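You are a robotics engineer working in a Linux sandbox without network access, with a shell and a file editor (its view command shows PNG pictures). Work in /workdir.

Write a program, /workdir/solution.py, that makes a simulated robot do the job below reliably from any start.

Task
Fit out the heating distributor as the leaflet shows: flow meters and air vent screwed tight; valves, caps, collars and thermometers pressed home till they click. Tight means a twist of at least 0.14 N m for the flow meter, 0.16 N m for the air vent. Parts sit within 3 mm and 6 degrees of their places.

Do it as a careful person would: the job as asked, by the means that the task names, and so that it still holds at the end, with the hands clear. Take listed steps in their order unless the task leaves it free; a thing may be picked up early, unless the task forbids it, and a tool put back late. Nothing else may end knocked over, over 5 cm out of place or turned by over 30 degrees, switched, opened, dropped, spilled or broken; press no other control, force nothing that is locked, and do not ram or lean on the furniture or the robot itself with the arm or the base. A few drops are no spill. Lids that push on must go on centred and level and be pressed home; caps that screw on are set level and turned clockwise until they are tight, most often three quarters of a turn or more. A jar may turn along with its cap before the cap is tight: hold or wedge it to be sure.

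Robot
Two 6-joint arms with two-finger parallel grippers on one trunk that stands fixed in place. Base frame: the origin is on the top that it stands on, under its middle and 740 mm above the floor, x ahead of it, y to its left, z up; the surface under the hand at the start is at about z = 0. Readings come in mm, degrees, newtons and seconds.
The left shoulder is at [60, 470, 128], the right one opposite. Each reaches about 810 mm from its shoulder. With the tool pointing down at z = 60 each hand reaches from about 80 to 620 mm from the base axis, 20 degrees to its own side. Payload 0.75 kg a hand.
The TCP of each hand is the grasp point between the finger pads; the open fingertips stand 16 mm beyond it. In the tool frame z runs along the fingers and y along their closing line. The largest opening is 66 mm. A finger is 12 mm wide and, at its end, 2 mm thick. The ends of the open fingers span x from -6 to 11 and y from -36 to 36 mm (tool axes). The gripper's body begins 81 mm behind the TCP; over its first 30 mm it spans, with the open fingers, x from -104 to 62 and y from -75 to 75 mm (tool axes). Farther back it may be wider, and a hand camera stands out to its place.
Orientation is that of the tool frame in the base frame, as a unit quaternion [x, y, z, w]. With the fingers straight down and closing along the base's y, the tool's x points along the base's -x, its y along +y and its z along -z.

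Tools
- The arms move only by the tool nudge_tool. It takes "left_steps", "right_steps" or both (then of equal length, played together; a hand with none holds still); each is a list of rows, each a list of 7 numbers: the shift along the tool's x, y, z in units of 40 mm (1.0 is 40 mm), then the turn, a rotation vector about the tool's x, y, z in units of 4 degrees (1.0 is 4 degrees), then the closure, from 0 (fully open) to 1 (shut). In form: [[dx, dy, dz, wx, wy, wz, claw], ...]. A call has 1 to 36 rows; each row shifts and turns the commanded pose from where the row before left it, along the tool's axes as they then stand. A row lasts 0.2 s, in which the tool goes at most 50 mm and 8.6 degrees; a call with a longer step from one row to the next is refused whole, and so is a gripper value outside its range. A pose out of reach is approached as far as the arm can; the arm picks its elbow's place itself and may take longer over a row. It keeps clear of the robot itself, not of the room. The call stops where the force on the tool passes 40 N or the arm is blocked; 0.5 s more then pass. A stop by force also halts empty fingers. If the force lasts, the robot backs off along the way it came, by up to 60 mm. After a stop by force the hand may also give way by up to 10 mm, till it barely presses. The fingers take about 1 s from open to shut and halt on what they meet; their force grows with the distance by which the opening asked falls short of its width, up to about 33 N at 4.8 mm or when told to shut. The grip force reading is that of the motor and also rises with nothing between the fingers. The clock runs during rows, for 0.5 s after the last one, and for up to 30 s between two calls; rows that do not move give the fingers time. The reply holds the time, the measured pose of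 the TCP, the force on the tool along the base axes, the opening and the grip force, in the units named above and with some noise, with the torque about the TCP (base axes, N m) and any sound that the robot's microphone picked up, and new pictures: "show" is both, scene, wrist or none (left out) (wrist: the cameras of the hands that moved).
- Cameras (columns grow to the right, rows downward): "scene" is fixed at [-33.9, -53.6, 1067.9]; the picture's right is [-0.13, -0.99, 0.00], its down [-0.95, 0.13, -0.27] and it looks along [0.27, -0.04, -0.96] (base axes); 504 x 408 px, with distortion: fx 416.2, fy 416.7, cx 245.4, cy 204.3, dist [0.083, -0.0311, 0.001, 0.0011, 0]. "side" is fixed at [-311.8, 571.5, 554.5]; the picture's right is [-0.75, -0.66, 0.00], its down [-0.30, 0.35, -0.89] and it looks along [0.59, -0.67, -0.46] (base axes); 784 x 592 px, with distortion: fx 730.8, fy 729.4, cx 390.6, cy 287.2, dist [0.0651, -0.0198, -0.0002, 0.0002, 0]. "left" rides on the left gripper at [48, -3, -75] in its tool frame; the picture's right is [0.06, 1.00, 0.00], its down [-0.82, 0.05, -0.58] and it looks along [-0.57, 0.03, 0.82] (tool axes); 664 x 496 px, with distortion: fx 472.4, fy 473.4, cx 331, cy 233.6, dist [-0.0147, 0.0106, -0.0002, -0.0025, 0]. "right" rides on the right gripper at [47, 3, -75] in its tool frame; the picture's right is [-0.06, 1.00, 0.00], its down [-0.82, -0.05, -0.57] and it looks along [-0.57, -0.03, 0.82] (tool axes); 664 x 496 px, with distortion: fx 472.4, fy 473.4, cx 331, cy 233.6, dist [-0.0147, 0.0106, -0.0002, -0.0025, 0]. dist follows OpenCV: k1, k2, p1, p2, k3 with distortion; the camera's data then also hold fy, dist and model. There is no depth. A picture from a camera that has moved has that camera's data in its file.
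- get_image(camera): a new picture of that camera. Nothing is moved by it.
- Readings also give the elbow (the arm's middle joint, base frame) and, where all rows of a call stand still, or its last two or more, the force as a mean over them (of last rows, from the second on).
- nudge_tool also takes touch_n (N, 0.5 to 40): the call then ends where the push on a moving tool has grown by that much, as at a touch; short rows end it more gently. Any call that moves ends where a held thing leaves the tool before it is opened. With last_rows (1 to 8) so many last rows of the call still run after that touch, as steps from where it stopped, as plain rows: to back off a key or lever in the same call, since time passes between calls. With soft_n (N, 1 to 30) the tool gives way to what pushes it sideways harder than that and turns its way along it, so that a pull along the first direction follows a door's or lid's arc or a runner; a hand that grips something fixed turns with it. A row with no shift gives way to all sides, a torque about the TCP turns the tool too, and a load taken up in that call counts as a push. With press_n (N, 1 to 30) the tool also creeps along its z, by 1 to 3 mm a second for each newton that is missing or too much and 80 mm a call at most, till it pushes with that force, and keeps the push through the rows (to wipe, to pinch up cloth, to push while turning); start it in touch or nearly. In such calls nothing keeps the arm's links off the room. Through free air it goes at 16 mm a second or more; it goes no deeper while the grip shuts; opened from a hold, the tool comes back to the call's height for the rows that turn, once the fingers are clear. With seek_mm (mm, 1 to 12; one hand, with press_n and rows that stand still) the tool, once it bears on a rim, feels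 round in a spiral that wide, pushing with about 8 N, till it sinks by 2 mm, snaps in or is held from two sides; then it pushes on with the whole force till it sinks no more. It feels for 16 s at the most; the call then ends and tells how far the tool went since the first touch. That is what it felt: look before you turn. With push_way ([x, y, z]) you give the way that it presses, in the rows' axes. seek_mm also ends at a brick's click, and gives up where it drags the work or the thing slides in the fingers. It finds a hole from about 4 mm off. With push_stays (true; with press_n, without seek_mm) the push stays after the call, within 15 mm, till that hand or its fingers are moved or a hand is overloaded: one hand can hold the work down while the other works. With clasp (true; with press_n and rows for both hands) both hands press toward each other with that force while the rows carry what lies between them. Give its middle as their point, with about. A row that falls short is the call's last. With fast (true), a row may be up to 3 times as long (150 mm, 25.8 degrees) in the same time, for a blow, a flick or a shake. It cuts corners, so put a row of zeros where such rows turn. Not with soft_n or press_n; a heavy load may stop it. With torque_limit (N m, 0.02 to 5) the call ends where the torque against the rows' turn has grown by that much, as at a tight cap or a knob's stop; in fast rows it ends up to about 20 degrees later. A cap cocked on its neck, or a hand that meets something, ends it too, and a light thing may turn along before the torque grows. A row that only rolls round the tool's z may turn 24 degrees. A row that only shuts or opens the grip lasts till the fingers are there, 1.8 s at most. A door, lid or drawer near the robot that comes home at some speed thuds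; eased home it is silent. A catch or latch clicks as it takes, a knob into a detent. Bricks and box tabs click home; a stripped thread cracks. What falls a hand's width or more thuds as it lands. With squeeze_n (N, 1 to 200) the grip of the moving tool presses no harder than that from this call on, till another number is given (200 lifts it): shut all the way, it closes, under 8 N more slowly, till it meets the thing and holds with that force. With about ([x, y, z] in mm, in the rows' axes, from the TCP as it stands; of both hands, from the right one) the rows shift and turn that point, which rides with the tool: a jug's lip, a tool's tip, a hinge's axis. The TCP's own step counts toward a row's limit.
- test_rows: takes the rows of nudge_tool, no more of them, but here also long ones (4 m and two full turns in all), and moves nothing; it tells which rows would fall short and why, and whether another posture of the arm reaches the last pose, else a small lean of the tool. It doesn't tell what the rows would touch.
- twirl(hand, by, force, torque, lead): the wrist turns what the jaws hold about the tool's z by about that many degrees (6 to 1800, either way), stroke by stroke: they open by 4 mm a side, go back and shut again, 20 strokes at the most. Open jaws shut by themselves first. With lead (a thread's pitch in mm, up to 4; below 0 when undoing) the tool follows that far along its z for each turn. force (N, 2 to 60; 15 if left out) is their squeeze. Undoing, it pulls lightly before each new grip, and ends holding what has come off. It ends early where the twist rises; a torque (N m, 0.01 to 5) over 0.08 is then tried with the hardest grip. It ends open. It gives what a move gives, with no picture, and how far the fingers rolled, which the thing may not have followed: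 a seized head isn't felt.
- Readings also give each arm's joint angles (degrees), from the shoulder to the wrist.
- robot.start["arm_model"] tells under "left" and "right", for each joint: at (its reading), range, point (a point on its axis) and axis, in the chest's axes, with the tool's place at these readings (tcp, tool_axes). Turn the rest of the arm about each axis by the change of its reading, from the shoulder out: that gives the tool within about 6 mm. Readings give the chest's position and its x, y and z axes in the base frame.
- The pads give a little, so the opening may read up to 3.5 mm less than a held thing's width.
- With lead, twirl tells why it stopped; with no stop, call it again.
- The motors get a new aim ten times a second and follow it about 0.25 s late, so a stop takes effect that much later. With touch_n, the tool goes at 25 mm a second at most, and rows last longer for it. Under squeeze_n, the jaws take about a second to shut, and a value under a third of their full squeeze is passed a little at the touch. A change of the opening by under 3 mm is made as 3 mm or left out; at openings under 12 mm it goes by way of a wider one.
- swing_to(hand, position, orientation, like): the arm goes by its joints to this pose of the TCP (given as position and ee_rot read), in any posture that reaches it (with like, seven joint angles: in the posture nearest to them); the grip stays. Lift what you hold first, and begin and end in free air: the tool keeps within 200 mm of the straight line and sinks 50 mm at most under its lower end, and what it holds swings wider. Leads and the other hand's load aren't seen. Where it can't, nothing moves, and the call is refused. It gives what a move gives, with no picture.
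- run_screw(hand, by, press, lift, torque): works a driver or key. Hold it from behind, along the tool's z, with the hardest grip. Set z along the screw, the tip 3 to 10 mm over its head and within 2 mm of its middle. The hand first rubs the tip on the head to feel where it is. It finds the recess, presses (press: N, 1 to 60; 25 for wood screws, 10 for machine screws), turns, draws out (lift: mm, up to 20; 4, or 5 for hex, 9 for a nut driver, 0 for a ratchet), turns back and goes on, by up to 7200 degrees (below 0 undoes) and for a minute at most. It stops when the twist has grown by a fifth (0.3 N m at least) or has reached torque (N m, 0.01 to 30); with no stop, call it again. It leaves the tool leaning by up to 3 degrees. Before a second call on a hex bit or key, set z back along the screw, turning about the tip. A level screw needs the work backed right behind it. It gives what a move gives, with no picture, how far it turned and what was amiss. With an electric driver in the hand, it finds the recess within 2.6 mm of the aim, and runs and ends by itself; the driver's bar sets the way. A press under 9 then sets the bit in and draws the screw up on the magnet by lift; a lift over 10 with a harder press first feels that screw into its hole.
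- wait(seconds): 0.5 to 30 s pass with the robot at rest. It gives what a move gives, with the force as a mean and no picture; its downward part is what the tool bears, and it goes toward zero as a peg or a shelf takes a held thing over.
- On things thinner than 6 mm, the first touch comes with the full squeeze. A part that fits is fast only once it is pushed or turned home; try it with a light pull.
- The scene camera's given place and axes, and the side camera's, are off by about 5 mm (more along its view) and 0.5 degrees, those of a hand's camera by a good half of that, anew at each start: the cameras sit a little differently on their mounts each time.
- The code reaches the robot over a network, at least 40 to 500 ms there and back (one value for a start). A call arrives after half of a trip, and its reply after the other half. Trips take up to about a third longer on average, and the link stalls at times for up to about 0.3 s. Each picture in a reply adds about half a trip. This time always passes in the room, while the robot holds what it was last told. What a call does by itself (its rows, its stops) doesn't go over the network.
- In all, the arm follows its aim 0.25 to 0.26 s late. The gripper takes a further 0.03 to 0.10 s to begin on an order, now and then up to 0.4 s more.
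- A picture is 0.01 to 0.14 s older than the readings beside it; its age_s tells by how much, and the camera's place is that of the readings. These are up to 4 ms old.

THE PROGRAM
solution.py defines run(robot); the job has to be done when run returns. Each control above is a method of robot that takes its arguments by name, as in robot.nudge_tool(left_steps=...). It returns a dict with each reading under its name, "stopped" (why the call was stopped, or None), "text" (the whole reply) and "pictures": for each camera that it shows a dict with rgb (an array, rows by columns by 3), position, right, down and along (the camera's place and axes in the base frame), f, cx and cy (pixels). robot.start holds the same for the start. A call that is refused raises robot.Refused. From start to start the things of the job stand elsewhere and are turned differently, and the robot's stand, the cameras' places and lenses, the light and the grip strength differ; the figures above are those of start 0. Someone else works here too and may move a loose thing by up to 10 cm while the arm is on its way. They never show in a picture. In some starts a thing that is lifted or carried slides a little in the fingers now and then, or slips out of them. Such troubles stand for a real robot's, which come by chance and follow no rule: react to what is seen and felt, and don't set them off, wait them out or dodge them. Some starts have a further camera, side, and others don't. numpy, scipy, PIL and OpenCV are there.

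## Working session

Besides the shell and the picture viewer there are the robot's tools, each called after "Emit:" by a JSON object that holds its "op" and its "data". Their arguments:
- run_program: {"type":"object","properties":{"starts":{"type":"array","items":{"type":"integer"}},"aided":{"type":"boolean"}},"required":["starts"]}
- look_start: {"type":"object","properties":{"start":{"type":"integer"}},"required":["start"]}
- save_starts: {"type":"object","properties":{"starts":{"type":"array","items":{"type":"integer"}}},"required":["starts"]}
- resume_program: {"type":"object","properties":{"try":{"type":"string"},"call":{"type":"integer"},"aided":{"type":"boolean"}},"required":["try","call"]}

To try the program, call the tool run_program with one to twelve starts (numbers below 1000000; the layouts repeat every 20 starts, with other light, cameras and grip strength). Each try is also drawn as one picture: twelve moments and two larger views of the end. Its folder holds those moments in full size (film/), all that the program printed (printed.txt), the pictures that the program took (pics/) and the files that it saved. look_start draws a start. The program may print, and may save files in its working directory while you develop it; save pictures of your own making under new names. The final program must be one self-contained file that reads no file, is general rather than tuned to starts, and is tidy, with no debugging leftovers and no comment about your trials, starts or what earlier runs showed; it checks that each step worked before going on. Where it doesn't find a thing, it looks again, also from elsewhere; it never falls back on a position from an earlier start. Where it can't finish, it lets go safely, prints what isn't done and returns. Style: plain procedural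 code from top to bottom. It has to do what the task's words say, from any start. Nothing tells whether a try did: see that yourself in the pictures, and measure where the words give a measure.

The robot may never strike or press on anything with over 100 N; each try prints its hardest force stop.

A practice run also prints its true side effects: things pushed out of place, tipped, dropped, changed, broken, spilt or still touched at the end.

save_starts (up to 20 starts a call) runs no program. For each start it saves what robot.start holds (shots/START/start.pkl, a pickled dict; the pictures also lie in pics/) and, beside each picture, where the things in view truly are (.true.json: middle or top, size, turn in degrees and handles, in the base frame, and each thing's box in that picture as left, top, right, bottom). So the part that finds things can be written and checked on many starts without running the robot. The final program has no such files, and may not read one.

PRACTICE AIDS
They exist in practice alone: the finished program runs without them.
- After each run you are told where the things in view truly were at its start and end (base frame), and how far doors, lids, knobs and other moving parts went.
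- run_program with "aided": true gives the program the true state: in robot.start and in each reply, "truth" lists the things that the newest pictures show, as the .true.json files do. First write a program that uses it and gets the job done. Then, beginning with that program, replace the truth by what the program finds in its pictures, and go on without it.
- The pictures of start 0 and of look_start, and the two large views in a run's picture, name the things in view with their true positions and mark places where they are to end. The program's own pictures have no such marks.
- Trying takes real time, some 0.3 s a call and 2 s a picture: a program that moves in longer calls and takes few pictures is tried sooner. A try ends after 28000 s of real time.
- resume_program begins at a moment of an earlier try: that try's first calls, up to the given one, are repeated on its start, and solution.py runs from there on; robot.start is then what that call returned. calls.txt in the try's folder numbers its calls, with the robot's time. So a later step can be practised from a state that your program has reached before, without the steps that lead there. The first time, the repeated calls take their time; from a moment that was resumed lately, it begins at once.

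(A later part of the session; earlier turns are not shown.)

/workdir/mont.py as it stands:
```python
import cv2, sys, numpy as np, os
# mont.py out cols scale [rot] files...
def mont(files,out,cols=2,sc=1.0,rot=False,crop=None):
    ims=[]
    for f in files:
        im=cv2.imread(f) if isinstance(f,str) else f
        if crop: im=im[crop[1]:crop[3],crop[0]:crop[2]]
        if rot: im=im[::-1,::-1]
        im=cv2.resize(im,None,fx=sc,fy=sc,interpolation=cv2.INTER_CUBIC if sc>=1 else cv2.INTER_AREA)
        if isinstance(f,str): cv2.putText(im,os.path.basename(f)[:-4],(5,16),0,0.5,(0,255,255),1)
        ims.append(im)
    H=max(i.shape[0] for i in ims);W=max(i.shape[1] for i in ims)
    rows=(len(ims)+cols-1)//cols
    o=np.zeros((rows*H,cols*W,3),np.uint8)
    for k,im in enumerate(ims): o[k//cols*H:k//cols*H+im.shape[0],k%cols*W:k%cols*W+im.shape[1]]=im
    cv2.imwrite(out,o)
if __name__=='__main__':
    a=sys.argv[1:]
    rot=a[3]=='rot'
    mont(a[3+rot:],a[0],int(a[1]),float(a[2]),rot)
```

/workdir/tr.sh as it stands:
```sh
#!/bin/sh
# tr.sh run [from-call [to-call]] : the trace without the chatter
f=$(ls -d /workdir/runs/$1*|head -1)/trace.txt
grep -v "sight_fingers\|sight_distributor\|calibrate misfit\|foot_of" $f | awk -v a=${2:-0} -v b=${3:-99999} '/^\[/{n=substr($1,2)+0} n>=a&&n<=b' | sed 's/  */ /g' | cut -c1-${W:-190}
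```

```bash
cd /workdir; for s in 14 15 16 17 18 19; do echo "== $s"; ./tr.sh 020_start$s | grep -E '!!|raised|\* .*(stop|force|thud|crack|left|slip)|is_down.*False|sight_seated False|track_distributor False' | grep -v "torque against\|twist" | cut -c1-200 | head -40; done
```

```text
== 14
[42 314s] is_down flow meter False foot [-0.2 -0.2 82.2] rest 79.5 q [78.0 47.0 71.0 -73.0 60.0 -75.0] true flow me [332.0, 42.0, 112.0] 1
[51 335s] come_down raised Setback('no free way back')
[51 335s] advance raised Setback('no free way back')
[51 335s] !! Setback: no free way back
[80 462s] * None stopped in row 18 (left hand): the torque grew by the amount asked; the commanded pose is now the measured one
[122 582s] * None stopped in row 18 (right hand): the torque grew by the amount asked; the commanded pose is now the measured one
[209 771s] * None stopped in row 4 (right hand): the torque grew by the amount asked; the commanded pose is now the measured one
[247 886s] * None stopped in row 19 (right hand): the torque grew by the amount asked; the commanded pose is now the measured one
[296 1037s] is_down collar False foot [0.6 0.6 114.6] rest 92 q [58.0 35.0 67.0 0.0 60.0 -4.0] true locking [336.0, -15.0, 121.0] 1
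[357 1231s] sight_held raised Setback('the part does not lie in the fingers as it should')
[357 1231s] advance raised Setback('the part does not lie in the fingers as it should')
[357 1231s] !! Setback: the part does not lie in the fingers as it should
[364 1277s] sight_held raised Setback('the part does not lie in the fingers as it should')
[364 1277s] advance raised Setback('the part does not lie in the fingers as it should')
[364 1277s] !! Setback: the part does not lie in the fingers as it should
[372 1328s] sight_held raised Setback('the part does not lie in the fingers as it should')
[372 1328s] advance raised Setback('the part does not lie in the fingers as it should')
[372 1328s] !! Setback: the part does not lie in the fingers as it should
[380 1376s] sight_held raised Setback('the part does not lie in the fingers as it should')
[380 1376s] advance raised Setback('the part does not lie in the fingers as it should')
[380 1376s] !! Setback: the part does not lie in the fingers as it should
[388 1426s] sight_held raised Setback('the part does not lie in the fingers as it should')
[388 1426s] advance raised Setback('the part does not lie in the fingers as it should')
[388 1426s] !! Setback: the part does not lie in the fingers as it should
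[396 1476s] sight_held raised Setback('the part does not lie in the fingers as it should')
[396 1476s] advance raised Setback('the part does not lie in the fingers as it should')
[396 1476s] !! Setback: the part does not lie in the fingers as it should
[396 1476s] !! Stopped: the valve insert could not be fitted
[399 1489s] sight_held raised Setback('the part does not lie in the fingers as it should')
[399 1489s] !! Setback: the part does not lie in the fingers as it should
[399 1489s] !! Not done: valve insert, valve insert, valve insert, cap, cap, cap, red thermometer, blue thermometer
== 15
[68 415s] * None stopped in row 18 (left hand): the torque grew by the amount asked; the commanded pose is now the measured one
[132 572s] * None stopped in row 8 (right hand): the torque grew by the amount asked; the commanded pose is now the measured one
[182 700s] * None stopped in row 8 (right hand): the torque grew by the amount asked; the commanded pose is now the measured one
[218 809s] * None stopped in row 19 (right hand): the torque grew by the amount asked; the commanded pose is now the measured one
[483 1650s] track_distributor False
[485 1659s] track_distributor False
[537 1822s] !! The distributor is fitted out.
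== 16
[54 349s] * None stopped in row 18 (left hand): the torque grew by the amount asked; the commanded pose is now the measured one
[71 377s] * None stopped in row 2 (left hand): the torque grew by the amount asked; the commanded pose is now the measured one
[88 406s] * None stopped in row 20 (left hand): the torque grew by the amount asked; the commanded pose is now the measured one
[177 610s] * None stopped in row 7 (right hand): the torque grew by the amount asked; the commanded pose is now the measured one
[241 763s] * None stopped in row 8 (left hand): the torque grew by the amount asked; the commanded pose is now the measured one
[258 819s] track_distributor False
[260 833s] track_distributor False
[287 907s] * None stopped in row 18 (right hand): the torque grew by the amount asked; the commanded pose is now the measured one
[470 1471s] * None stopped in row 6 (left hand): the held thing left the tool; the commanded pose is now the measured one
[470 1471s] advance raised Setback('the arm was stopped: stopped in row 6 (left hand): the held thing left the tool; the comman
[470 1471s] !! Setback: the arm was stopped: stopped in row 6 (left hand): the held thing left the tool; the commanded pose is now the measured one
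[598 1903s] track_distributor False
[600 1914s] track_distributor False
[601 1917s] track_distributor False
[653 2072s] !! The distributor is fitted out.
== 17
[91 402s] * None stopped in row 10 (right hand): the torque grew by the amount asked; the commanded pose is now the measured one
[174 551s] * None stopped in row 3 (right hand): the torque grew by the amount asked; the commanded pose is now the measured one
[249 687s] * None stopped in row 7 (right hand): the torque grew by the amount asked; the commanded pose is now the measured one
[304 805s] * None stopped in row 9 (right hand): the torque grew by the amount asked; the commanded pose is now the measured one
[338 892s] take raised Setback('the collar is not where it was')
[338 892s] advance raised Setback('the collar is not where it was')
[338 892s] !! Setback: the collar is not where it was
[565 1626s] track_distributor False
[567 1633s] track_distributor False
[591 1703s] * None stopped in row 3 (left hand): the force on the tool passed its limit at 40 N (the readings are from after the stop); the commanded
[632 1807s] !! The distributor is fitted out.
== 18
[92 448s] * None stopped in row 3 (right hand): the torque grew by the amount asked; the commanded pose is now the measured one
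[162 642s] * None stopped in row 7 (left hand): the torque grew by the amount asked; the commanded pose is now the measured one
[222 793s] * None stopped in row 7 (left hand): the torque grew by the amount asked; the commanded pose is now the measured one
[283 933s] * None stopped in row 11 (right hand): the torque grew by the amount asked; the commanded pose is now the measured one
[385 1236s] * None stopped in row 4 (left hand): the held thing left the tool; the commanded pose is now the measured one
[385 1236s] take raised Setback('the arm was stopped: stopped in row 4 (left hand): the held thing left the tool; the comman
[385 1236s] advance raised Setback('the arm was stopped: stopped in row 4 (left hand): the held thing left the tool; the comman
[385 1236s] !! Setback: the arm was stopped: stopped in row 4 (left hand): the held thing left the tool; the commanded pose is now the measured one
[406 1355s] is_down valve insert False foot [3.4 -0.9 78.5] rest 74 q [-72.0 24.0 89.0 24.0 54.0 112.0] true valve i [268.0, 54.0, 90.0] 0
[434 1432s] * None stopped in row 5 (left hand): the held thing left the tool; the commanded pose is now the measured one
[434 1432s] advance raised Setback('the arm was stopped: stopped in row 5 (left hand): the held thing left the tool; the comman
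[434 1432s] !! Setback: the arm was stopped: stopped in row 5 (left hand): the held thing left the tool; the commanded pose is now the measured one
[559 1848s] * None stopped in row 6 (right hand): the force on the tool passed its limit at 40 N (the readings are from after the stop); the commande
[578 1901s] track_distributor False
[580 1909s] track_distributor False
[634 2077s] !! The distributor is fitted out.
== 19
[80 421s] * None stopped in row 19 (right hand): the torque grew by the amount asked; the commanded pose is now the measured one
[158 583s] * None stopped in row 8 (left hand): the torque grew by the amount asked; the commanded pose is now the measured one
[206 717s] * None stopped in row 8 (left hand): the torque grew by the amount asked; the commanded pose is now the measured one
[247 838s] * None stopped in row 19 (right hand): the torque grew by the amount asked; the commanded pose is now the measured one
[292 972s] is_down collar False foot [-1.2 3.0 132.8] rest 92 q [59.0 37.0 61.0 9.0 55.0 -22.0] true locking [329.0, 34.0, 138.0] 2
[497 1611s] track_distributor False
[499 1622s] track_distributor False
[552 1781s] !! The distributor is fitted out.
```

```bash
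cd /workdir; W=170 ./tr.sh 020_start14 30 62 | grep -v "^ "; echo ======; W=170 ./tr.sh 020_start17 330 350 | grep -v "^ "
```

```text
[30 255s] survey_tray left [330.2 329.7 -0.6]
[30 255s] ## mark 30 flow meter
[30 255s] choose flow meter [315.4 -281.5 15.0 -97.9 103.8] cost 3.8 right {'lean': -60, 'spin': 180, 'station': None, 'lift': 0, 'width': np.float64(26.8), 'gap': np.flo
[32 274s] choose flow meter [315.3 -281.0 14.4 -99.9 99.6] cost 3.7 right {'lean': -60, 'spin': 180, 'station': None, 'lift': 0, 'width': np.float64(26.8), 'gap': np.floa
[33 286s] refit flow meter [314.7 -280.6 15.2 -100.6 99.1] q 0.50 c 0.51 true flow me [307.0, -287.0, 16.0] 99
[37 293s] take gap 25.4 held [13.9 0.0 2.7 0.4 119.8]
[39 304s] refit flow meter [337.1 44.7 143.9 -117.3 0.9] q 0.36 c 0.91 true flow me [333.0, 39.0, 144.0] 1
[39 304s] sight_held [14.2 0.2 1.1 1.1 120.3]
[39 304s] refit distributor [298.3 -9.6 2.6] q 0.49 c 0.81 
[40 307s] swaying 2
[42 314s] refit flow meter [334.9 47.8 113.2 -165.3 1.1] q 0.43 c 0.87 true flow me [332.0, 42.0, 112.0] 1
[42 314s] is_down flow meter False foot [-0.2 -0.2 82.2] rest 79.5 q [78.0 47.0 71.0 -73.0 60.0 -75.0] true flow me [332.0, 42.0, 112.0] 1
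[42 314s] relax from [342.4 49.3 91.5] F [2.8, 2.6, 3.1]
[45 320s] refit flow meter [338.8 45.0 141.5 15.1 1.3] q 0.42 c 0.93 true flow me [335.0, 39.0, 141.0] 1
[45 320s] sight_held [14.9 0.2 0.6 1.1 120.1]
[45 320s] refit distributor [298.1 -9.6 2.6] q 0.51 c 0.86 
[46 323s] swaying 2
[48 329s] refit flow meter [335.1 47.7 112.3 -164.7 0.6] q 0.44 c 0.85 true flow me [332.0, 42.0, 111.0] 0
[48 329s] is_down flow meter True foot [-0.2 -0.4 81.3] rest 79.5 q [78.0 47.0 71.0 -73.0 60.0 -74.0] true flow me [332.0, 42.0, 111.0] 0
[48 329s] relax from [342.6 49.2 90.4] F [0.4, 7.2, 6.1]
[51 335s] ## mark 51 flow meter
[51 335s] free_rolls left (-150, 150)
[51 335s] come_down raised Setback('no free way back')
[51 335s] advance raised Setback('no free way back')
[51 335s] !! Setback: no free way back
[51 335s] relax from [329.5 46.9 115.6] F [4.6, 16.6, -4.2]
[59 394s] survey_tray right [339.3 -309.9 1.3]
[59 394s] ## mark 59 flow meter
[59 394s] free_rolls left (-150, 150)
[61 411s] refit distributor [297.6 -9.2 2.5] q 0.46 c 0.79 
[61 411s] refit flow meter [335.2 48.8 109.7 -66.6 0.6] q 0.51 c 0.84 true flow me [332.0, 42.0, 111.0] 0
[61 411s] sight_seated True foot 79.5
======
[330 865s] refit distributor [308.2 -66.3 3.5] q 0.41 c 0.85 
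[330 865s] refit collar [351.3 -119.9 97.7 136.2 0.3] q 0.61 c 0.87 true locking [349.0, -117.0, 98.0] 0
[330 865s] sight_seated True foot 92.0
[332 869s] come_down right err [0.0 0.0 0.0 0.0 0.0 0.0] q [49.0 26.0 79.0 4.0 65.0 1.0]
[333 871s] push 5 -> tip [350.6 -120.6 102.9] tilt 9.7 F [0.6, 1.7, 12.0]
[334 873s] * snap 
[334 873s] push 9 -> tip [350.6 -120.9 101.8] tilt 9.6 F [3.9, 5.2, 17.4]
[334 873s] relax from [357.0 -113.1 103.6] F [3.9, 5.2, 17.4]
[336 876s] ## mark 336 collar
[336 876s] choose collar [293.4 -278.3 9.4 26.5 0.2] cost 0.6 right {'lean': 20, 'spin': 120, 'station': None, 'lift': 0, 'width': np.float64(33.8), 'gap': np.float64(47.
[337 882s] choose collar [293.4 -278.6 9.6 8.5 0.2] cost 0.6 right {'lean': 20, 'spin': 120, 'station': None, 'lift': 0, 'width': np.float64(33.8), 'gap': np.float64(47.8
[338 892s] refit collar [292.5 -278.9 9.7 8.8 0.2] q 0.01 c 0.00 true locking [273.0, -347.0, 10.0] 0
[338 892s] take raised Setback('the collar is not where it was')
[338 892s] advance raised Setback('the collar is not where it was')
[338 892s] !! Setback: the collar is not where it was
[338 892s] relax from [301.5 -290.1 61.8] F [2.9, 1.6, 6.0]
[346 947s] survey_tray right [332.8 -367.1 0.3]
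[346 947s] ## mark 346 collar
[346 947s] choose collar [275.9 -351.1 9.9 -29.5 0.1] cost 0.5 right {'lean': 20, 'spin': 345, 'station': None, 'lift': 0, 'width': np.float64(33.8), 'gap': np.float64(47
[347 958s] choose collar [275.8 -350.8 9.6 -81.7 0.1] cost 0.5 right {'lean': 20, 'spin': 345, 'station': None, 'lift': 0, 'width': np.float64(33.8), 'gap': np.float64(47
[348 970s] refit collar [276.3 -350.9 8.9 176.3 0.0] q 0.61 c 0.99 true locking [273.0, -348.0, 10.0] 0
```

```bash
cd /workdir; W=170 ./tr.sh 020_start16 462 490 | grep -v "^ "; echo ======; W=170 ./tr.sh 020_start18 378 452 | grep -v "^ " | grep -v "push\|relax"
```

```text
[462 1443s] ## mark 462 valve insert
[462 1443s] choose valve insert [324.7 394.5 22.2 -161.0 0.9] cost 0.2 left {'lean': 15, 'spin': 330, 'station': None, 'lift': 0, 'width': np.float64(22.9), 'gap': np.flo
[464 1454s] choose valve insert [324.4 393.9 22.4 -174.9 1.0] cost 0.2 left {'lean': 15, 'spin': 330, 'station': None, 'lift': 0, 'width': np.float64(22.9), 'gap': np.flo
[465 1462s] refit valve insert [324.8 394.3 22.4 178.0 0.9] q 0.58 c 0.87 true valve i [330.0, 393.0, 21.0] 0
[469 1468s] take gap 22.0 held [7.9 0.0 19.0 179.8 164.8]
[470 1471s] * None stopped in row 6 (left hand): the held thing left the tool; the commanded pose is now the measured one
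[470 1471s] advance raised Setback('the arm was stopped: stopped in row 6 (left hand): the held thing left the tool; the comman
[470 1471s] !! Setback: the arm was stopped: stopped in row 6 (left hand): the held thing left the tool; the commanded pose is now the measured one
[470 1471s] relax from [352.1 320.7 78.4] F [-3.6, 2.5, -2.0]
[478 1525s] survey_tray left [324.9 315.5 1.9]
[478 1525s] ## mark 478 valve insert
[478 1525s] choose valve insert [428.5 346.0 15.0 23.8 81.2] cost 8.9 left {'lean': -105, 'spin': 168, 'station': None, 'lift': 4.5, 'width': np.float64(22.9), 'gap': np.
[479 1536s] choose valve insert [428.2 346.7 15.8 23.4 81.2] cost 7.6 left {'lean': -105, 'spin': 168, 'station': None, 'lift': 0, 'width': np.float64(22.9), 'gap': np.fl
[480 1547s] refit valve insert [427.1 347.3 16.2 23.8 80.9] q 0.66 c 0.79 true valve i [432.0, 345.0, 15.0] 81
[484 1554s] take gap 22.0 held [-2.3 0.0 10.1 0.2 74.9]
[484 1554s] plan_laying [367.4 392.0 16.0 105.8 81.0]
[485 1564s] refit valve insert [367.2 387.6 61.5 106.4 81.2] q 0.65 c 0.68 true valve i [373.0, 386.0, 61.0] 81
[485 1564s] sight_held [-2.8 0.1 7.2 -0.5 75.1]
[486 1567s] relax from [366.1 397.9 8.4] F [1.6, -3.7, 11.1]
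[489 1571s] ## mark 489 valve insert
[489 1571s] choose valve insert [367.4 392.0 16.0 105.8 81.0] cost 1.2 left {'lean': 35, 'spin': 0, 'station': None, 'lift': 0, 'width': np.float64(22.9), 'gap': np.float
[490 1575s] choose valve insert [370.5 391.9 16.6 104.3 81.0] cost 1.2 left {'lean': 35, 'spin': 0, 'station': None, 'lift': 0, 'width': np.float64(22.9), 'gap': np.float
======
[379 1215s] ## mark 379 valve insert
[379 1215s] choose valve insert [380.0 253.0 15.3 119.4 80.7] cost 3.5 left {'lean': -60, 'spin': 180, 'station': None, 'lift': 0, 'width': np.float64(22.9), 'gap': np.fl
[380 1220s] choose valve insert [380.0 253.1 15.2 118.9 81.0] cost 3.7 left {'lean': -60, 'spin': 180, 'station': None, 'lift': 0, 'width': np.float64(22.9), 'gap': np.fl
[381 1228s] refit valve insert [379.7 253.6 15.4 119.1 80.8] q 0.56 c 0.79 true valve i [376.0, 249.0, 16.0] 81
[385 1236s] * None stopped in row 4 (left hand): the held thing left the tool; the commanded pose is now the measured one
[385 1236s] take raised Setback('the arm was stopped: stopped in row 4 (left hand): the held thing left the tool; the comman
[385 1236s] advance raised Setback('the arm was stopped: stopped in row 4 (left hand): the held thing left the tool; the comman
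[385 1236s] !! Setback: the arm was stopped: stopped in row 4 (left hand): the held thing left the tool; the commanded pose is now the measured one
[393 1295s] survey_tray left [337.9 321.4 -0.4]
[393 1295s] ## mark 393 valve insert
[393 1295s] choose valve insert [367.7 255.7 15.8 129.3 80.8] cost 4.6 left {'lean': -25, 'spin': 192, 'station': None, 'lift': 0, 'width': np.float64(22.9), 'gap': np.fl
[394 1311s] choose valve insert [367.8 255.8 15.4 129.3 80.9] cost 4.7 left {'lean': -25, 'spin': 192, 'station': None, 'lift': 0, 'width': np.float64(22.9), 'gap': np.fl
[395 1324s] refit valve insert [367.2 255.4 14.9 129.2 80.0] q 0.71 c 0.93 true valve i [364.0, 252.0, 16.0] 81
[399 1331s] take gap 22.1 held [0.6 0.0 20.4 1.0 155.0]
[401 1342s] refit valve insert [273.1 56.9 137.6 39.8 0.5] q 0.64 c 0.98 true valve i [267.0, 53.0, 136.0] 1
[401 1342s] sight_held [0.8 -0.1 19.7 0.5 154.6]
[401 1342s] refit distributor [316.7 3.5 3.1] q 0.50 c 0.87 
[402 1345s] swaying 2
[406 1355s] refit valve insert [275.7 57.1 95.4 158.9 5.4] q 0.50 c 0.83 true valve i [268.0, 54.0, 90.0] 0
[406 1355s] is_down valve insert False foot [3.4 -0.9 78.5] rest 74 q [-72.0 24.0 89.0 24.0 54.0 112.0] true valve i [268.0, 54.0, 90.0] 0
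[409 1361s] refit valve insert [269.7 57.1 130.0 -17.5 5.5] q 0.64 c 0.77 true valve i [263.0, 54.0, 128.0] 6
[409 1361s] sight_held [0.9 -0.1 19.4 0.3 154.1]
[409 1361s] refit distributor [316.7 3.5 3.2] q 0.54 c 0.91 
[410 1364s] refit valve insert [271.9 55.1 133.3 -16.6 0.3] q 0.64 c 0.93 true valve i [266.0, 52.0, 132.0] 1
[410 1364s] sight_held [0.8 -0.1 19.5 0.4 153.9]
[410 1364s] refit distributor [316.7 3.6 3.1] q 0.53 c 0.88 
[411 1367s] swaying 2
[415 1377s] refit valve insert [274.9 56.8 94.5 156.7 3.3] q 0.53 c 0.77 true valve i [268.0, 54.0, 90.0] 0
[415 1377s] is_down valve insert True foot [1.9 -1.0 77.5] rest 74 q [-72.0 24.0 89.0 25.0 54.0 111.0] true valve i [268.0, 54.0, 90.0] 0
[418 1382s] ## mark 418 valve insert
[419 1388s] refit distributor [317.0 3.9 3.0] q 0.52 c 0.84 
[419 1388s] refit valve insert [274.0 57.5 91.3 -117.9 0.1] q 0.59 c 0.99 true valve i [268.0, 54.0, 90.0] 0
[419 1388s] sight_seated True foot 74.0
[421 1393s] come_down left err [0.0 0.0 0.0 0.0 0.0 0.0] q [-62.0 23.0 84.0 -3.0 55.0 1.0]
[425 1401s] * snap 
[427 1404s] ## mark 427 valve insert
[427 1404s] choose valve insert [286.9 282.5 14.1 -160.6 81.1] cost 1.0 left {'lean': -105, 'spin': 180, 'station': None, 'lift': 0, 'width': np.float64(22.9), 'gap': np.
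[428 1408s] choose valve insert [286.5 282.4 14.3 -160.9 81.0] cost 1.2 left {'lean': -105, 'spin': 180, 'station': None, 'lift': 0, 'width': np.float64(22.9), 'gap': np.
[429 1421s] refit valve insert [285.8 282.7 14.6 -160.7 80.2] q 0.62 c 0.84 true valve i [283.0, 279.0, 16.0] 81
[433 1428s] take gap 22.1 held [-1.7 0.0 8.1 -0.2 74.7]
[433 1428s] plan_laying [293.1 351.8 16.0 -146.9 81.0]
[434 1432s] * None stopped in row 5 (left hand): the held thing left the tool; the commanded pose is now the measured one
[434 1432s] advance raised Setback('the arm was stopped: stopped in row 5 (left hand): the held thing left the tool; the comman
[434 1432s] !! Setback: the arm was stopped: stopped in row 5 (left hand): the held thing left the tool; the commanded pose is now the measured one
[442 1488s] survey_tray left [338.3 321.1 -0.2]
[442 1488s] ## mark 442 valve insert
[442 1488s] choose valve insert [338.9 399.3 22.0 -163.7 1.3] cost 0.4 left {'lean': 20, 'spin': 315, 'station': None, 'lift': 0, 'width': np.float64(22.9), 'gap': np.flo
[443 1502s] choose valve insert [338.1 399.9 21.9 -168.4 1.2] cost 0.4 left {'lean': 20, 'spin': 315, 'station': None, 'lift': 0, 'width': np.float64(22.9), 'gap': np.flo
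[444 1511s] refit valve insert [338.2 399.8 20.9 178.3 0.7] q 0.58 c 0.86 true valve i [336.0, 396.0, 21.0] 0
[448 1518s] take gap 22.1 held [7.7 0.0 18.4 179.3 160.1]
[449 1526s] refit valve insert [273.9 2.6 135.6 84.6 0.5] q 0.60 c 0.72 true valve i [268.0, -1.0, 135.0] 0
[449 1526s] sight_held [8.0 -0.1 18.0 179.4 160.3]
[449 1526s] refit distributor [316.9 3.7 3.2] q 0.49 c 0.90 
[450 1529s] swaying 2
```

```bash
cd /workdir; awk '/^\[/{n=substr($1,2)+0} n>=401&&n<=416' runs/020_start18/trace.txt | cut -c1-170; for s in 14 15 16 17 18 19; do echo "== $s"; grep is_down runs/020_start$s/trace.txt | sed 's/  */ /g; s/q \[[^]]*\]//; s/is_down//' | cut -c1-120; done
```

```text
[401 1342s]   refit valve insert [273.1 56.9 137.6 39.8 0.5] q 0.64 c 0.98 true valve i [267.0, 53.0, 136.0] 1
[401 1342s]   sight_held [0.8 -0.1 19.7 0.5 154.6]
[401 1342s]   refit distributor [316.7 3.5 3.1] q 0.50 c 0.87 
[402 1345s]   foot_of [-0.2 -1.2 94.2] F [1.6, -4.0, 5.3]
[402 1345s]   swaying 2
[403 1350s]   foot_of [0.5 0.4 84.6] F [0.9, -0.2, 3.0]
[404 1352s]   foot_of [0.5 0.0 78.3] F [1.9, -1.7, 5.6]
[405 1354s]   foot_of [0.7 -0.1 74.6] F [-0.5, -6.3, 15.3]
[406 1355s]   refit valve insert [275.7 57.1 95.4 158.9 5.4] q 0.50 c 0.83 true valve i [268.0, 54.0, 90.0] 0
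[406 1355s]   foot_of [3.4 -0.9 78.5] F [-1.1, -6.1, 13.9]
[406 1355s]   is_down valve insert False foot [3.4 -0.9 78.5] rest 74 q [-72.0 24.0 89.0 24.0 54.0 112.0] true valve i [268.0, 54.0, 90.0] 0
[406 1355s]   relax from [272.4 57.8 93.7] F [-1.1, -6.1, 13.9]
[407 1357s]   foot_of [3.4 -1.0 78.6] F [-0.9, -2.1, 0.1]
[409 1361s]   refit valve insert [269.7 57.1 130.0 -17.5 5.5] q 0.64 c 0.77 true valve i [263.0, 54.0, 128.0] 6
[409 1361s]   sight_held [0.9 -0.1 19.4 0.3 154.1]
[409 1361s]   refit distributor [316.7 3.5 3.2] q 0.54 c 0.91 
[410 1364s]   refit valve insert [271.9 55.1 133.3 -16.6 0.3] q 0.64 c 0.93 true valve i [266.0, 52.0, 132.0] 1
[410 1364s]   sight_held [0.8 -0.1 19.5 0.4 153.9]
[410 1364s]   refit distributor [316.7 3.6 3.1] q 0.53 c 0.88 
[411 1367s]   foot_of [-0.3 1.2 96.4] F [0.7, -4.0, 6.0]
[411 1367s]   swaying 2
[412 1372s]   foot_of [-0.1 0.6 84.1] F [0.1, 1.7, 2.6]
[413 1374s]   foot_of [0.2 0.0 76.8] F [0.7, -3.5, 5.5]
[414 1376s]   foot_of [0.5 -0.4 74.9] F [-1.5, -4.6, 14.7]
[415 1377s]   refit valve insert [274.9 56.8 94.5 156.7 3.3] q 0.53 c 0.77 true valve i [268.0, 54.0, 90.0] 0
[415 1377s]   foot_of [1.9 -1.0 77.5] F [-1.8, -3.3, 15.8]
[415 1377s]   foot_of [1.9 -1.0 77.5] F [-1.8, -3.3, 15.8]
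[415 1377s]   is_down valve insert True foot [1.9 -1.0 77.5] rest 74 q [-72.0 24.0 89.0 25.0 54.0 111.0] true valve i [268.0, 54.0, 90.0] 0
[415 1377s]   relax from [272.3 57.4 93.6] F [-1.8, -3.3, 15.8]
== 14
[42 314s]  flow meter False foot [-0.2 -0.2 82.2] rest 79.5  true flow me [332.0, 42.0, 112.0] 1
[48 329s]  flow meter True foot [-0.2 -0.4 81.3] rest 79.5  true flow me [332.0, 42.0, 111.0] 0
[99 518s]  flow meter True foot [0.6 0.1 80.9] rest 79.5  true flow me [336.0, -72.0, 113.0] 3
[141 641s]  flow meter True foot [-0.3 -0.3 80.1] rest 79.5  true flow me [335.0, -15.0, 111.0] 0
[224 826s]  air vent True foot [-0.2 -0.1 78.6] rest 78.5  true air ven [337.0, -127.0, 109.0] 0
[269 948s]  collar True foot [-0.0 0.2 91.7] rest 92  true locking [336.0, -72.0, 98.0] 1
[296 1037s]  collar False foot [0.6 0.6 114.6] rest 92  true locking [336.0, -15.0, 121.0] 1
[308 1065s]  collar True foot [0.4 0.8 91.4] rest 92  true locking [336.0, -15.0, 98.0] 1
[335 1151s]  collar True foot [0.3 1.2 91.7] rest 92  true locking [334.0, 41.0, 98.0] 1
== 15
[43 342s]  flow meter True foot [0.2 -0.5 81.1] rest 79.5  true flow me [346.0, 54.0, 111.0] 0
[85 479s]  flow meter True foot [-0.1 0.0 79.5] rest 79.5  true flow me [346.0, -1.0, 111.0] 0
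[147 622s]  flow meter True foot [-0.0 -0.0 80.2] rest 79.5  true flow me [345.0, -59.0, 112.0] 2
[197 752s]  air vent True foot [1.7 -0.5 78.9] rest 78.5  true air ven [347.0, -114.0, 109.0] 0
[240 870s]  collar True foot [0.6 0.5 91.1] rest 92  true locking [350.0, -56.0, 97.0] 0
[266 937s]  collar True foot [0.7 0.3 91.7] rest 92  true locking [348.0, -1.0, 98.0] 1
[302 1052s]  collar True foot [0.0 0.5 91.3] rest 92  true locking [345.0, 54.0, 98.0] 1
[326 1139s]  valve insert True foot [-0.1 0.0 74.9] rest 74  true valve i [265.0, 51.0, 90.0] 0
[364 1262s]  valve insert True foot [-0.0 -0.9 76.0] rest 74  true valve i [267.0, -5.0, 91.0] 0
[390 1347s]  valve insert True foot [-0.2 0.6 74.5] rest 74  true valve i [269.0, -61.0, 90.0] 2
[416 1431s]  cap True foot [0.1 0.4 87.4] rest 87  true valve c [266.0, 51.0, 100.0] 1
[441 1503s]  cap True foot [-0.4 -0.0 87.0] rest 87  true valve c [268.0, -5.0, 100.0] 1
[464 1584s]  cap True foot [-0.0 0.9 87.4] rest 87  true valve c [269.0, -60.0, 100.0] 0
[493 1688s]  red thermometer True foot [0.1 0.4 80.6] rest 79  true red the [344.0, 111.0, 97.0] 1
[521 1785s]  blue thermometer True foot [0.5 0.5 81.0] rest 79  true blue th [264.0, 108.0, 96.0] 2
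== 16
[42 313s]  flow meter True foot [-0.3 -0.3 81.3] rest 79.5  true flow me [340.0, 4.0, 111.0] 0
[117 506s]  flow meter True foot [0.1 -0.2 79.3] rest 79.5  true flow me [342.0, -49.0, 111.0] 0
[194 662s]  flow meter True foot [0.2 0.0 80.8] rest 79.5  true flow me [341.0, 64.0, 111.0] 0
[263 841s]  air vent True foot [0.3 -0.0 78.4] rest 78.5  true air ven [347.0, -102.0, 109.0] 0
[308 963s]  collar True foot [0.6 1.3 91.2] rest 92  true locking [346.0, -45.0, 98.0] 1
[338 1038s]  collar True foot [0.4 0.1 91.5] rest 92  true locking [343.0, 10.0, 97.0] 1
[371 1147s]  collar True foot [0.1 0.2 92.1] rest 92  true locking [341.0, 67.0, 98.0] 0
[410 1278s]  valve insert True foot [-0.2 0.5 74.8] rest 74  true valve i [266.0, -49.0, 91.0] 2
[448 1405s]  valve insert True foot [-0.2 0.3 73.9] rest 74  true valve i [263.0, 6.0, 90.0] 1
[503 1624s]  valve insert True foot [-0.5 0.8 75.8] rest 74  true valve i [261.0, 62.0, 92.0] 4
[527 1686s]  cap True foot [-0.1 -0.1 87.0] rest 87  true valve c [261.0, 62.0, 100.0] 0
[551 1748s]  cap True foot [-0.1 -0.3 87.0] rest 87  true valve c [263.0, 6.0, 100.0] 0
[578 1840s]  cap True foot [-0.0 -0.2 86.4] rest 87  true valve c [266.0, -50.0, 100.0] 1
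[609 1947s]  red thermometer True foot [-0.2 0.5 81.3] rest 79  true red the [338.0, 123.0, 96.0] 2
[637 2041s]  blue thermometer True foot [0.2 0.2 80.8] rest 79  true blue th [258.0, 118.0, 96.0] 2
== 17
[53 324s]  flow meter True foot [-0.7 0.0 78.9] rest 79.5  true flow me [348.0, -117.0, 111.0] 0
[109 455s]  flow meter True foot [0.1 -0.0 79.1] rest 79.5  true flow me [345.0, -62.0, 111.0] 0
[190 599s]  flow meter True foot [-0.2 -0.0 79.8] rest 79.5  true flow me [344.0, -5.0, 111.0] 0
[265 738s]  air vent True foot [-0.4 -0.6 78.3] rest 78.5  true air ven [352.0, -173.0, 109.0] 0
[326 859s]  collar True foot [0.3 1.0 90.4] rest 92  true locking [349.0, -117.0, 98.0] 1
[364 1014s]  collar True foot [0.9 1.4 92.3] rest 92  true locking [346.0, -61.0, 99.0] 1
[393 1086s]  collar True foot [0.6 1.4 91.2] rest 92  true locking [344.0, -5.0, 98.0] 2
[417 1164s]  valve insert True foot [0.7 -0.1 75.0] rest 74  true valve i [264.0, -9.0, 90.0] 0
[444 1251s]  valve insert True foot [0.1 0.2 74.0] rest 74  true valve i [269.0, -121.0, 90.0] 1
[470 1327s]  valve insert True foot [-0.1 0.7 75.1] rest 74  true valve i [266.0, -65.0, 91.0] 2
[496 1409s]  cap True foot [-0.4 0.4 87.0] rest 87  true valve c [264.0, -9.0, 100.0] 2
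[521 1489s]  cap True foot [0.0 -0.2 86.6] rest 87  true valve c [266.0, -65.0, 100.0] 0
[547 1570s]  cap True foot [0.5 -0.1 86.4] rest 87  true valve c [269.0, -121.0, 100.0] 0
[576 1664s]  red thermometer True foot [0.7 -0.0 80.8] rest 79  true red the [341.0, 51.0, 96.0] 2
[616 1776s]  blue thermometer True foot [0.5 0.3 81.3] rest 79  true blue th [261.0, 47.0, 96.0] 3
== 18
[53 370s]  flow meter True foot [0.1 0.1 80.2] rest 79.5  true flow me [352.0, -53.0, 111.0] 0
[118 547s]  flow meter True foot [0.8 0.7 76.4] rest 79.5  true flow me [350.0, 4.0, 111.0] 0
[179 699s]  flow meter True foot [0.0 0.6 80.1] rest 79.5  true flow me [347.0, 59.0, 111.0] 0
[240 852s]  air vent True foot [-0.6 -0.1 78.5] rest 78.5  true air ven [357.0, -108.0, 109.0] 0
[304 993s]  collar True foot [0.3 0.4 91.5] rest 92  true locking [353.0, -54.0, 98.0] 2
[334 1075s]  collar True foot [0.1 0.7 90.7] rest 92  true locking [351.0, 3.0, 97.0] 1
[365 1176s]  collar True foot [0.0 0.9 91.6] rest 92  true locking [348.0, 58.0, 98.0] 1
[406 1355s]  valve insert False foot [3.4 -0.9 78.5] rest 74  true valve i [268.0, 54.0, 90.0] 0
[415 1377s]  valve insert True foot [1.9 -1.0 77.5] rest 74  true valve i [268.0, 54.0, 90.0] 0
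[454 1538s]  valve insert True foot [-0.1 0.2 74.3] rest 74  true valve i [271.0, -2.0, 90.0] 0
[476 1601s]  valve insert True foot [-0.4 0.7 74.6] rest 74  true valve i [273.0, -58.0, 90.0] 0
[500 1678s]  cap True foot [0.1 0.0 86.8] rest 87  true valve c [268.0, 55.0, 100.0] 1
[522 1740s]  cap True foot [-0.7 -0.3 87.2] rest 87  true valve c [271.0, -3.0, 100.0] 3
[546 1809s]  cap True foot [0.1 0.6 87.2] rest 87  true valve c [273.0, -58.0, 100.0] 0
[588 1940s]  red thermometer True foot [-0.2 -0.4 80.5] rest 79  true red the [345.0, 115.0, 96.0] 2
[617 2039s]  blue thermometer True foot [0.4 -0.2 80.9] rest 79  true blue th [265.0, 110.0, 96.0] 2
== 19
[55 360s]  flow meter True foot [-0.2 -0.5 80.0] rest 79.5  true flow me [328.0, -21.0, 111.0] 0
[97 468s]  flow meter True foot [0.0 -0.7 80.4] rest 79.5  true flow me [330.0, 33.0, 111.0] 0
[173 635s]  flow meter True foot [0.2 -0.2 80.6] rest 79.5  true flow me [332.0, 89.0, 111.0] 0
[224 776s]  air vent True foot [1.0 0.4 79.1] rest 78.5  true air ven [325.0, -80.0, 109.0] 0
[267 894s]  collar True foot [0.3 -0.1 91.6] rest 92  true locking [328.0, -24.0, 97.0] 1
[292 972s]  collar False foot [-1.2 3.0 132.8] rest 92  true locking [329.0, 34.0, 138.0] 2
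[303 996s]  collar True foot [0.8 0.1 92.2] rest 92  true locking [331.0, 32.0, 97.0] 0
[333 1091s]  collar True foot [0.7 0.5 92.2] rest 92  true locking [334.0, 88.0, 97.0] 1
[356 1172s]  valve insert True foot [-0.6 -0.3 74.0] rest 74  true valve i [251.0, 36.0, 90.0] 0
[378 1238s]  valve insert True foot [-0.3 0.9 75.0] rest 74  true valve i [254.0, 92.0, 91.0] 1
[402 1310s]  valve insert True foot [-0.6 0.4 74.7] rest 74  true valve i [248.0, -21.0, 90.0] 2
[428 1399s]  cap True foot [-0.2 -0.3 87.3] rest 87  true valve c [253.0, 91.0, 100.0] 0
[452 1462s]  cap True foot [-0.5 -0.7 86.9] rest 87  true valve c [251.0, 35.0, 100.0] 1
[476 1540s]  cap True foot [-0.2 0.1 87.0] rest 87  true valve c [248.0, -21.0, 100.0] 3
[505 1646s]  red thermometer True foot [0.4 0.2 82.6] rest 79  true red the [337.0, 143.0, 97.0] 1
[535 1746s]  blue thermometer True foot [-0.4 0.1 81.9] rest 79  true blue th [257.0, 147.0, 97.0] 4
```

```bash
cd /workdir; grep -l "left the tool" runs/*/trace.txt | while read f; do echo "== $f"; grep -B3 -h "\* .*left the tool" $f | grep -E "take gap|left the tool|mark|sight_held|refit" | cut -c1-130; done; ls runs | wc -l; du -sh runs
```

```text
== runs/019_start13/trace.txt
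[49 355s]    * None stopped in row 1 (left hand): the held thing left the tool; the commanded pose is now the measured one
== runs/019_start9/trace.txt
[509 1028s]   refit valve insert [328.5 393.8 22.8 -173.0 0.8] q 0.59 c 0.88 true valve i [327.0, 395.0, 21.0] 0
[513 1036s]   take gap 22.0 held [7.9 0.0 20.1 -179.7 159.7]
[514 1039s]    * None stopped in row 7 (left hand): the held thing left the tool; the commanded pose is now the measured one
== runs/020_start16/trace.txt
[465 1462s]   refit valve insert [324.8 394.3 22.4 178.0 0.9] q 0.58 c 0.87 true valve i [330.0, 393.0, 21.0] 0
[469 1468s]   take gap 22.0 held [7.9 0.0 19.0 179.8 164.8]
[470 1471s]    * None stopped in row 6 (left hand): the held thing left the tool; the commanded pose is now the measured one
== runs/020_start18/trace.txt
[381 1228s]   refit valve insert [379.7 253.6 15.4 119.1 80.8] q 0.56 c 0.79 true valve i [376.0, 249.0, 16.0] 81
[385 1236s]    * None stopped in row 4 (left hand): the held thing left the tool; the commanded pose is now the measured one
[429 1421s]   refit valve insert [285.8 282.7 14.6 -160.7 80.2] q 0.62 c 0.84 true valve i [283.0, 279.0, 16.0] 81
[433 1428s]   take gap 22.1 held [-1.7 0.0 8.1 -0.2 74.7]
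[434 1432s]    * None stopped in row 5 (left hand): the held thing left the tool; the commanded pose is now the measured one
35
363M	runs
```

```bash
cd /workdir; for d in runs/01[5-9]* runs/020*; do echo "$d: $(tail -3 $d/printed.txt | tr '\n' '|' | cut -c1-150)"; done; ls runs/020_start14; cat t12.py | head -50
```

```text
runs/015_start0:     pickle.dump((robot.start, SHOTS, [a.errors for a in w.arms], w.distributor.pose), open('log.pkl', 'wb'))|                                         
runs/016_start0:  more t 435.4 roll 89 off [-1.15 0.97 -3.67] F [1.00 1.00 2.00] Mz 0.52 gap 28.7 ([332.0, -163.0, 105.0], -160.0, 0) | more t 437.1 roll 110 off [-3.3
runs/017_start0: [724] Stopped: the collar could not be fitted|[728] Not done: collar, valve insert, valve insert, valve insert, cap, cap, cap, red thermometer, blue t
runs/017_start1: [652] Stopped: the collar could not be fitted|[657] Not done: collar, collar, collar, valve insert, valve insert, valve insert, cap, cap, cap, red the
runs/018_start2: [220] Stopped: no flow meter is to be found|[224] Not done: flow meter, air vent, collar, collar, collar, valve insert, valve insert, valve insert, ca
runs/018_start3: [188] Stopped: no flow meter is to be found|[192] Not done: flow meter, air vent, collar, collar, collar, valve insert, valve insert, valve insert, ca
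runs/018_start4: [163] Stopped: the flow meter could not be fitted|[166] Not done: flow meter, air vent, collar, collar, collar, valve insert, valve insert, valve inse
runs/018_start5: [554] Stopped: no valve insert is to be found|[558] Not done: valve insert, cap, cap, cap, red thermometer, blue thermometer|calls 558 sim 1516 wall 1
runs/018_start6: [56] Setback: no room to put the part down|[56] Not done: flow meter, flow meter, flow meter, air vent, collar, collar, collar, valve insert, valve in
runs/018_start7: [222] Stopped: no flow meter is to be found|[226] Not done: flow meter, air vent, collar, collar, collar, valve insert, valve insert, valve insert, ca
runs/019_start10: [1194] Setback: the distributor is not where it was|[1194] the red thermometer could not be fitted|calls 1336 sim 2469 wall 3659 cpu 381|
runs/019_start12: [2389] Setback: the part did not go into its seat|[2389] the blue thermometer could not be fitted|calls 2393 sim 4025 wall 6192 cpu 796|
runs/019_start13: [1885] Setback: the part did not go into its seat|[1885] the blue thermometer could not be fitted|calls 1889 sim 3273 wall 4984 cpu 656|
runs/019_start5: [1473] Setback: the blue thermometer did not click|[1494] Setback: the blue thermometer did not click|calls 1516 sim 3088 wall 4483 cpu 505|
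runs/019_start8: [2202] Setback: the part did not go into its seat|[2202] the blue thermometer could not be fitted|calls 2206 sim 3653 wall 5462 cpu 670|
runs/019_start9: [1044] the red thermometer could not be fitted|[1232] Setback: the part did not go into its seat|calls 1380 sim 2914 wall 4356 cpu 456|
runs/020_start14: [399] Setback: the part does not lie in the fingers as it should|[399] Not done: valve insert, valve insert, valve insert, cap, cap, cap, red thermome
runs/020_start15: [537] The distributor is fitted out.|calls 537 sim 1822 wall 2943 cpu 344|
runs/020_start16: [470] Setback: the arm was stopped: stopped in row 6 (left hand): the held thing left the tool; the commanded pose is now the measured one|[653] The d
runs/020_start17: [338] Setback: the collar is not where it was|[632] The distributor is fitted out.|calls 632 sim 1807 wall 2816 cpu 377|
runs/020_start18: [434] Setback: the arm was stopped: stopped in row 5 (left hand): the held thing left the tool; the commanded pose is now the measured one|[634] The d
runs/020_start19: [552] The distributor is fitted out.|calls 552 sim 1781 wall 2837 cpu 347|
calls.pkl
calls.txt
film.png
log.pkl
marks.pkl
printed.txt
solution.py
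trace.txt
# offline planner test on the 20 layouts
from lib import *
NAMES={'flow meter':FLOW_METER,'air vent':AIR_VENT,'locking collar':COLLAR,'valve insert':VALVE,'valve cap':CAP,'red thermometer':RED_THERMOMETER,'blue thermometer':BLUE_THERMOMETER}
def true_world(i):
    start=pickle.load(open(f'shots/{i}/start.pkl','rb'));w=make_world(Record(start=start));T=truth(i)
    d=next(t for t in T if t['name'].startswith('heating'))
    w.distributor.pose=pose((*d['centre'][:2],MIDDLE),(0,0,d['yaw']+90))
    for side,nm,off in(('left','blue thermometer',(70,0)),('right','red thermometer',(70,78))):
        t=next((t for t in T if t['name']==nm),None)
        if t is None:
            t=next((t for t in T if t['name']=='air vent'),None) if side=='right' else None;off=(70,-78)
        w.trays[side]=pose((*t['centre'][:2],0),(0,0,t['yaw']+90))@pose((-off[0],-off[1],0)) if t else pose((332,d['centre'][1]+(315 if side=='left' else -315),0))
    w.middle=(w.trays['left'][1,3]+w.trays['right'][1,3])/2
    for t in T:
        if t['name'] in NAMES:
            k=NAMES[t['name']]
            if t['tilt']<10: k=next((r[0] for r in RESTS if r[0].bare is k and r[0].nest),k)
            w.things.append(thing(k,leaning(t['centre'],t['yaw']+180,t['tilt'])))
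    for side,n in(('left',VALVE_NEST),('right',METER_NEST)):
        for y in(0,78,-78):
            p=apply(w.trays[side],(0,y,TRAY_FLOOR+n.half))
            if not any(it.shape.nest and length(it.pose[:2,3]-p[:2])<8 for it in w.things): w.things.append(thing(n,pose(p)))
    return w
def shuffle(w,rng):
    for it in w.things:
        if not stands(it):
            p=it.pose[:3,3].copy();tilt=angle_between(it.pose[:3,2],UP)
            for k in range(200):
                it.pose=leaning(p+np.r_[rng.normal(size=2)*k/20,0],rng.uniform(0,360),tilt)
                pts=np.vstack([rim_points(it),apply(it.pose,[(7.5*np.cos(a),7.5*np.sin(a),z) for a in range(6) for z in np.arange(-it.shape.half,it.shape.half-6,4)])])
                if distance_to_room(w,pts,[it],-20).min()>(-2 if tilt==87 else -.3): break
if __name__=='__main__':
  for i in map(int,sys.argv[1:]):
    w=true_world(i%20);shuffle(w,np.random.default_rng(i));t0=time.time();out=[]
    for step in w.steps:
        while any(p.foot is None for p in step):
            empty=[p for p in step if p.foot is None];items=loose(w,step[0].shape)
            if not items: out.append('missing '+step[0].shape.name);break
            plan=choose(w,empty)
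            if plan is None: out.append(f'STUCK {step[0].shape.name} {[axis(it.pose).round() for it in items]}');break
            g=plan.grip;kind=plan.item.shape.bare;in_hand=gripping(w,plan.item,g)[1]
            forget(w,plan.item)
            if plan.place:
                note_foot(w,plan.place,plan.place.home)
                if not stands(plan.item) or plan.cost>4: out.append(f'{kind.name[:5]}{"" if stands(plan.item) else "/L"} {plan.cost:.1f} {plan.arm.side[0]} {g.lean}')
            else:
                plan.arm.held=thing(kind,in_hand);at=plan_laying(w,plan.arm);plan.arm.held=None
                out.append(f'RELAY {kind.name[:5]} {plan.cost:.1f} {g.lean} st {g.station} lift {g.lift} gap {g.gap-g.width:.0f} {"NOWHERE" if at is None else ""}')
                if at is None: break
                w.things.append(thing(kind,at))
```

```bash
cd /workdir; cat ed.py; cat lib.py; for s in 14 15 16 17 18 19; do grep -B1 " sight_held \[" runs/020_start$s/trace.txt | grep refit; done | sed 's/.*refit //; s/\[[^]]*\]//; s/true.*//' | awk '{k=$1; for(i=1;i<=NF;i++) if($i=="q") q=$(i+1); a[k]=a[k]" "q} END{for(k in a) print k, a[k]}'
```

```text
def sub(f,a,b,n=1):
    f='/workdir/src/'+f if not f.startswith('/') else f
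    s=open(f).read(); assert s.count(a)>=1,(f,a); open(f,'w').write(s.replace(a,b) if n==0 else s.replace(a,b,n))
# dev: loads the production sources into this namespace
import glob,pickle,json,time,sys
for _f in sorted(glob.glob('/workdir/src/[a-y]_*.py')): exec(compile(open(_f).read(),_f,'exec'))
from mont import mont
np.set_printoptions(suppress=True,linewidth=220,precision=2,formatter={'float':lambda x:f'{x:6.2f}'})
def bgr(pic):
    K=np.array([[pic["f"],0,pic["cx"]],[0,pic.get("fy",pic["f"]),pic["cy"]],[0,0,1]])
    return cv2.undistort(np.ascontiguousarray(pic['rgb'][:,:,::-1]),K,np.array(pic['dist'],float))
def view_bgr(v): return bgr(v.pic)
def draw(v,things,others=[],sc=1,im=None,col=(0,255,0)):
    if im is None: im=cv2.resize(view_bgr(v),None,fx=sc,fy=sc,interpolation=cv2.INTER_CUBIC)
    eye=camera(v)
    if things:
        for u in project(v,eye,np.vstack([visible_edges(v,eye,t,others+[o for o in things if o is not t])[0] for t in things])): cv2.circle(im,tuple((((u+.5)*sc-.5)*16).astype(int)),12,col,-1,cv2.LINE_AA,4)
    return im
def colour_bgr(v):
    return np.clip(100+np.moveaxis(v.colours,0,2)@(np.array([[100]*3,[0,220,255],[0,0,255],[255,0,0],[0,0,0],[255,255,255]])-100),0,255).astype(np.uint8)
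def truth(i):
    T={}
    for f in glob.glob(f'/workdir/shots/{i%20}/pics/*.true.json'):
        for t in json.load(open(f))['things']: T[(t['name'],tuple(t['centre']))]=t
    return list(T.values())
def relink(world):
    kinds = [r[0] for r in RESTS] + [r[0].bare for r in RESTS] + [METER_NEST, VENT_NEST, VALVE_NEST, STEM_NEST]
    def same(s):
        return min((k for k in kinds if k.name == s.name and (k.nest is None) == (s.nest is None)), key=lambda k: abs(k.half - s.half) + abs(k.solids[0, 4] - s.solids[0, 4]))
    for t in world.things + [a.held for a in world.arms if a.held]:
        t.shape = same(t.shape)
    fresh = leaflet()
    for new, old in zip(sum(fresh, []), sum(world.steps, [])):
        vars(new).update({k: v for k, v in vars(old).items() if k in ('foot', 'done', 'turned', 'clicks', 'presses')})
    world.steps = fresh
    vars(world).setdefault('failed_grips', []); vars(world).setdefault('leeway', 0); vars(world).setdefault('lay_downs', 0)
    world.distributor.shape = assembly(world)
    return world
def load(run):
    """shots of a run, and mk(call or shot) -> (world, view) as they were when the picture came"""
    run=glob.glob(f'/workdir/runs/{run}*')[0] if '/' not in run else run
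    start,shots=pickle.load(open(run+'/log.pkl','rb'))
    files=sorted(glob.glob(run+'/pics/*.png'),key=lambda f:int(f.split('/')[-1].split('_')[0]))[-len(shots):]
    for s,f in zip(shots,files): s['file']=f
    def mk(s):
        if isinstance(s,int): s=min(shots,key=lambda x:abs(x['call']-s))
        world=relink(pickle.loads(s['world']));a=world.arms[s['side']=='right']
        pic={**s['pic'],'rgb':cv2.imread(s['file'])[:,:,::-1]}
        v=make_view(a,pic);v.pic=pic;v.truth=s['truth'];v.call=s['call'];return world,v
    return shots,mk
KINDS={k.name:k for k in(FLOW_METER,AIR_VENT,COLLAR,VALVE,CAP,RED_THERMOMETER,BLUE_THERMOMETER)}
def crop(v,im,pt,sc,w=130,h=130):
    u=(project(v,camera(v),pt)*sc).astype(int);im=cv2.copyMakeBorder(im,*[int(300*sc)]*4,0);u+=int(300*sc)
    return im[u[1]-int(h*sc):u[1]+int(h*sc),u[0]-int(w*sc):u[0]+int(w*sc)]
def axis(T): return np.r_[T[:3,3],bearing(T[:3,2]),angle_between(T[:3,2],UP)]
cap  0.47 0.51 0.48 0.49 0.48 0.49 0.53 0.53 0.53 0.52 0.52 0.48 0.54 0.54 0.55
air  0.58 0.49 0.63 0.65 0.64 0.65 0.55
red  0.59 0.60 0.66 0.67 0.67 0.69 0.70 0.64 0.64 0.63 0.62
flow  0.36 0.42 0.40 0.39 0.41 0.34 0.50 0.42 0.43 0.52 0.43 0.46 0.49 0.37 0.42 0.42 0.48 0.42 0.49 0.37 0.45 0.53 0.39 0.43 0.46
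valve  0.55 0.63 0.62 0.58 0.62 0.58 0.62 0.57 0.65 0.57 0.57 0.59 0.58 0.64 0.64 0.64 0.60 0.58 0.60 0.52 0.57
blue  0.78 0.69 0.63 0.80 0.69
collar  0.55 0.55 0.56 0.55 0.55 0.53 0.56 0.58 0.58 0.62 0.47 0.56 0.57 0.55 0.56 0.66 0.58 0.61 0.62 0.67
```

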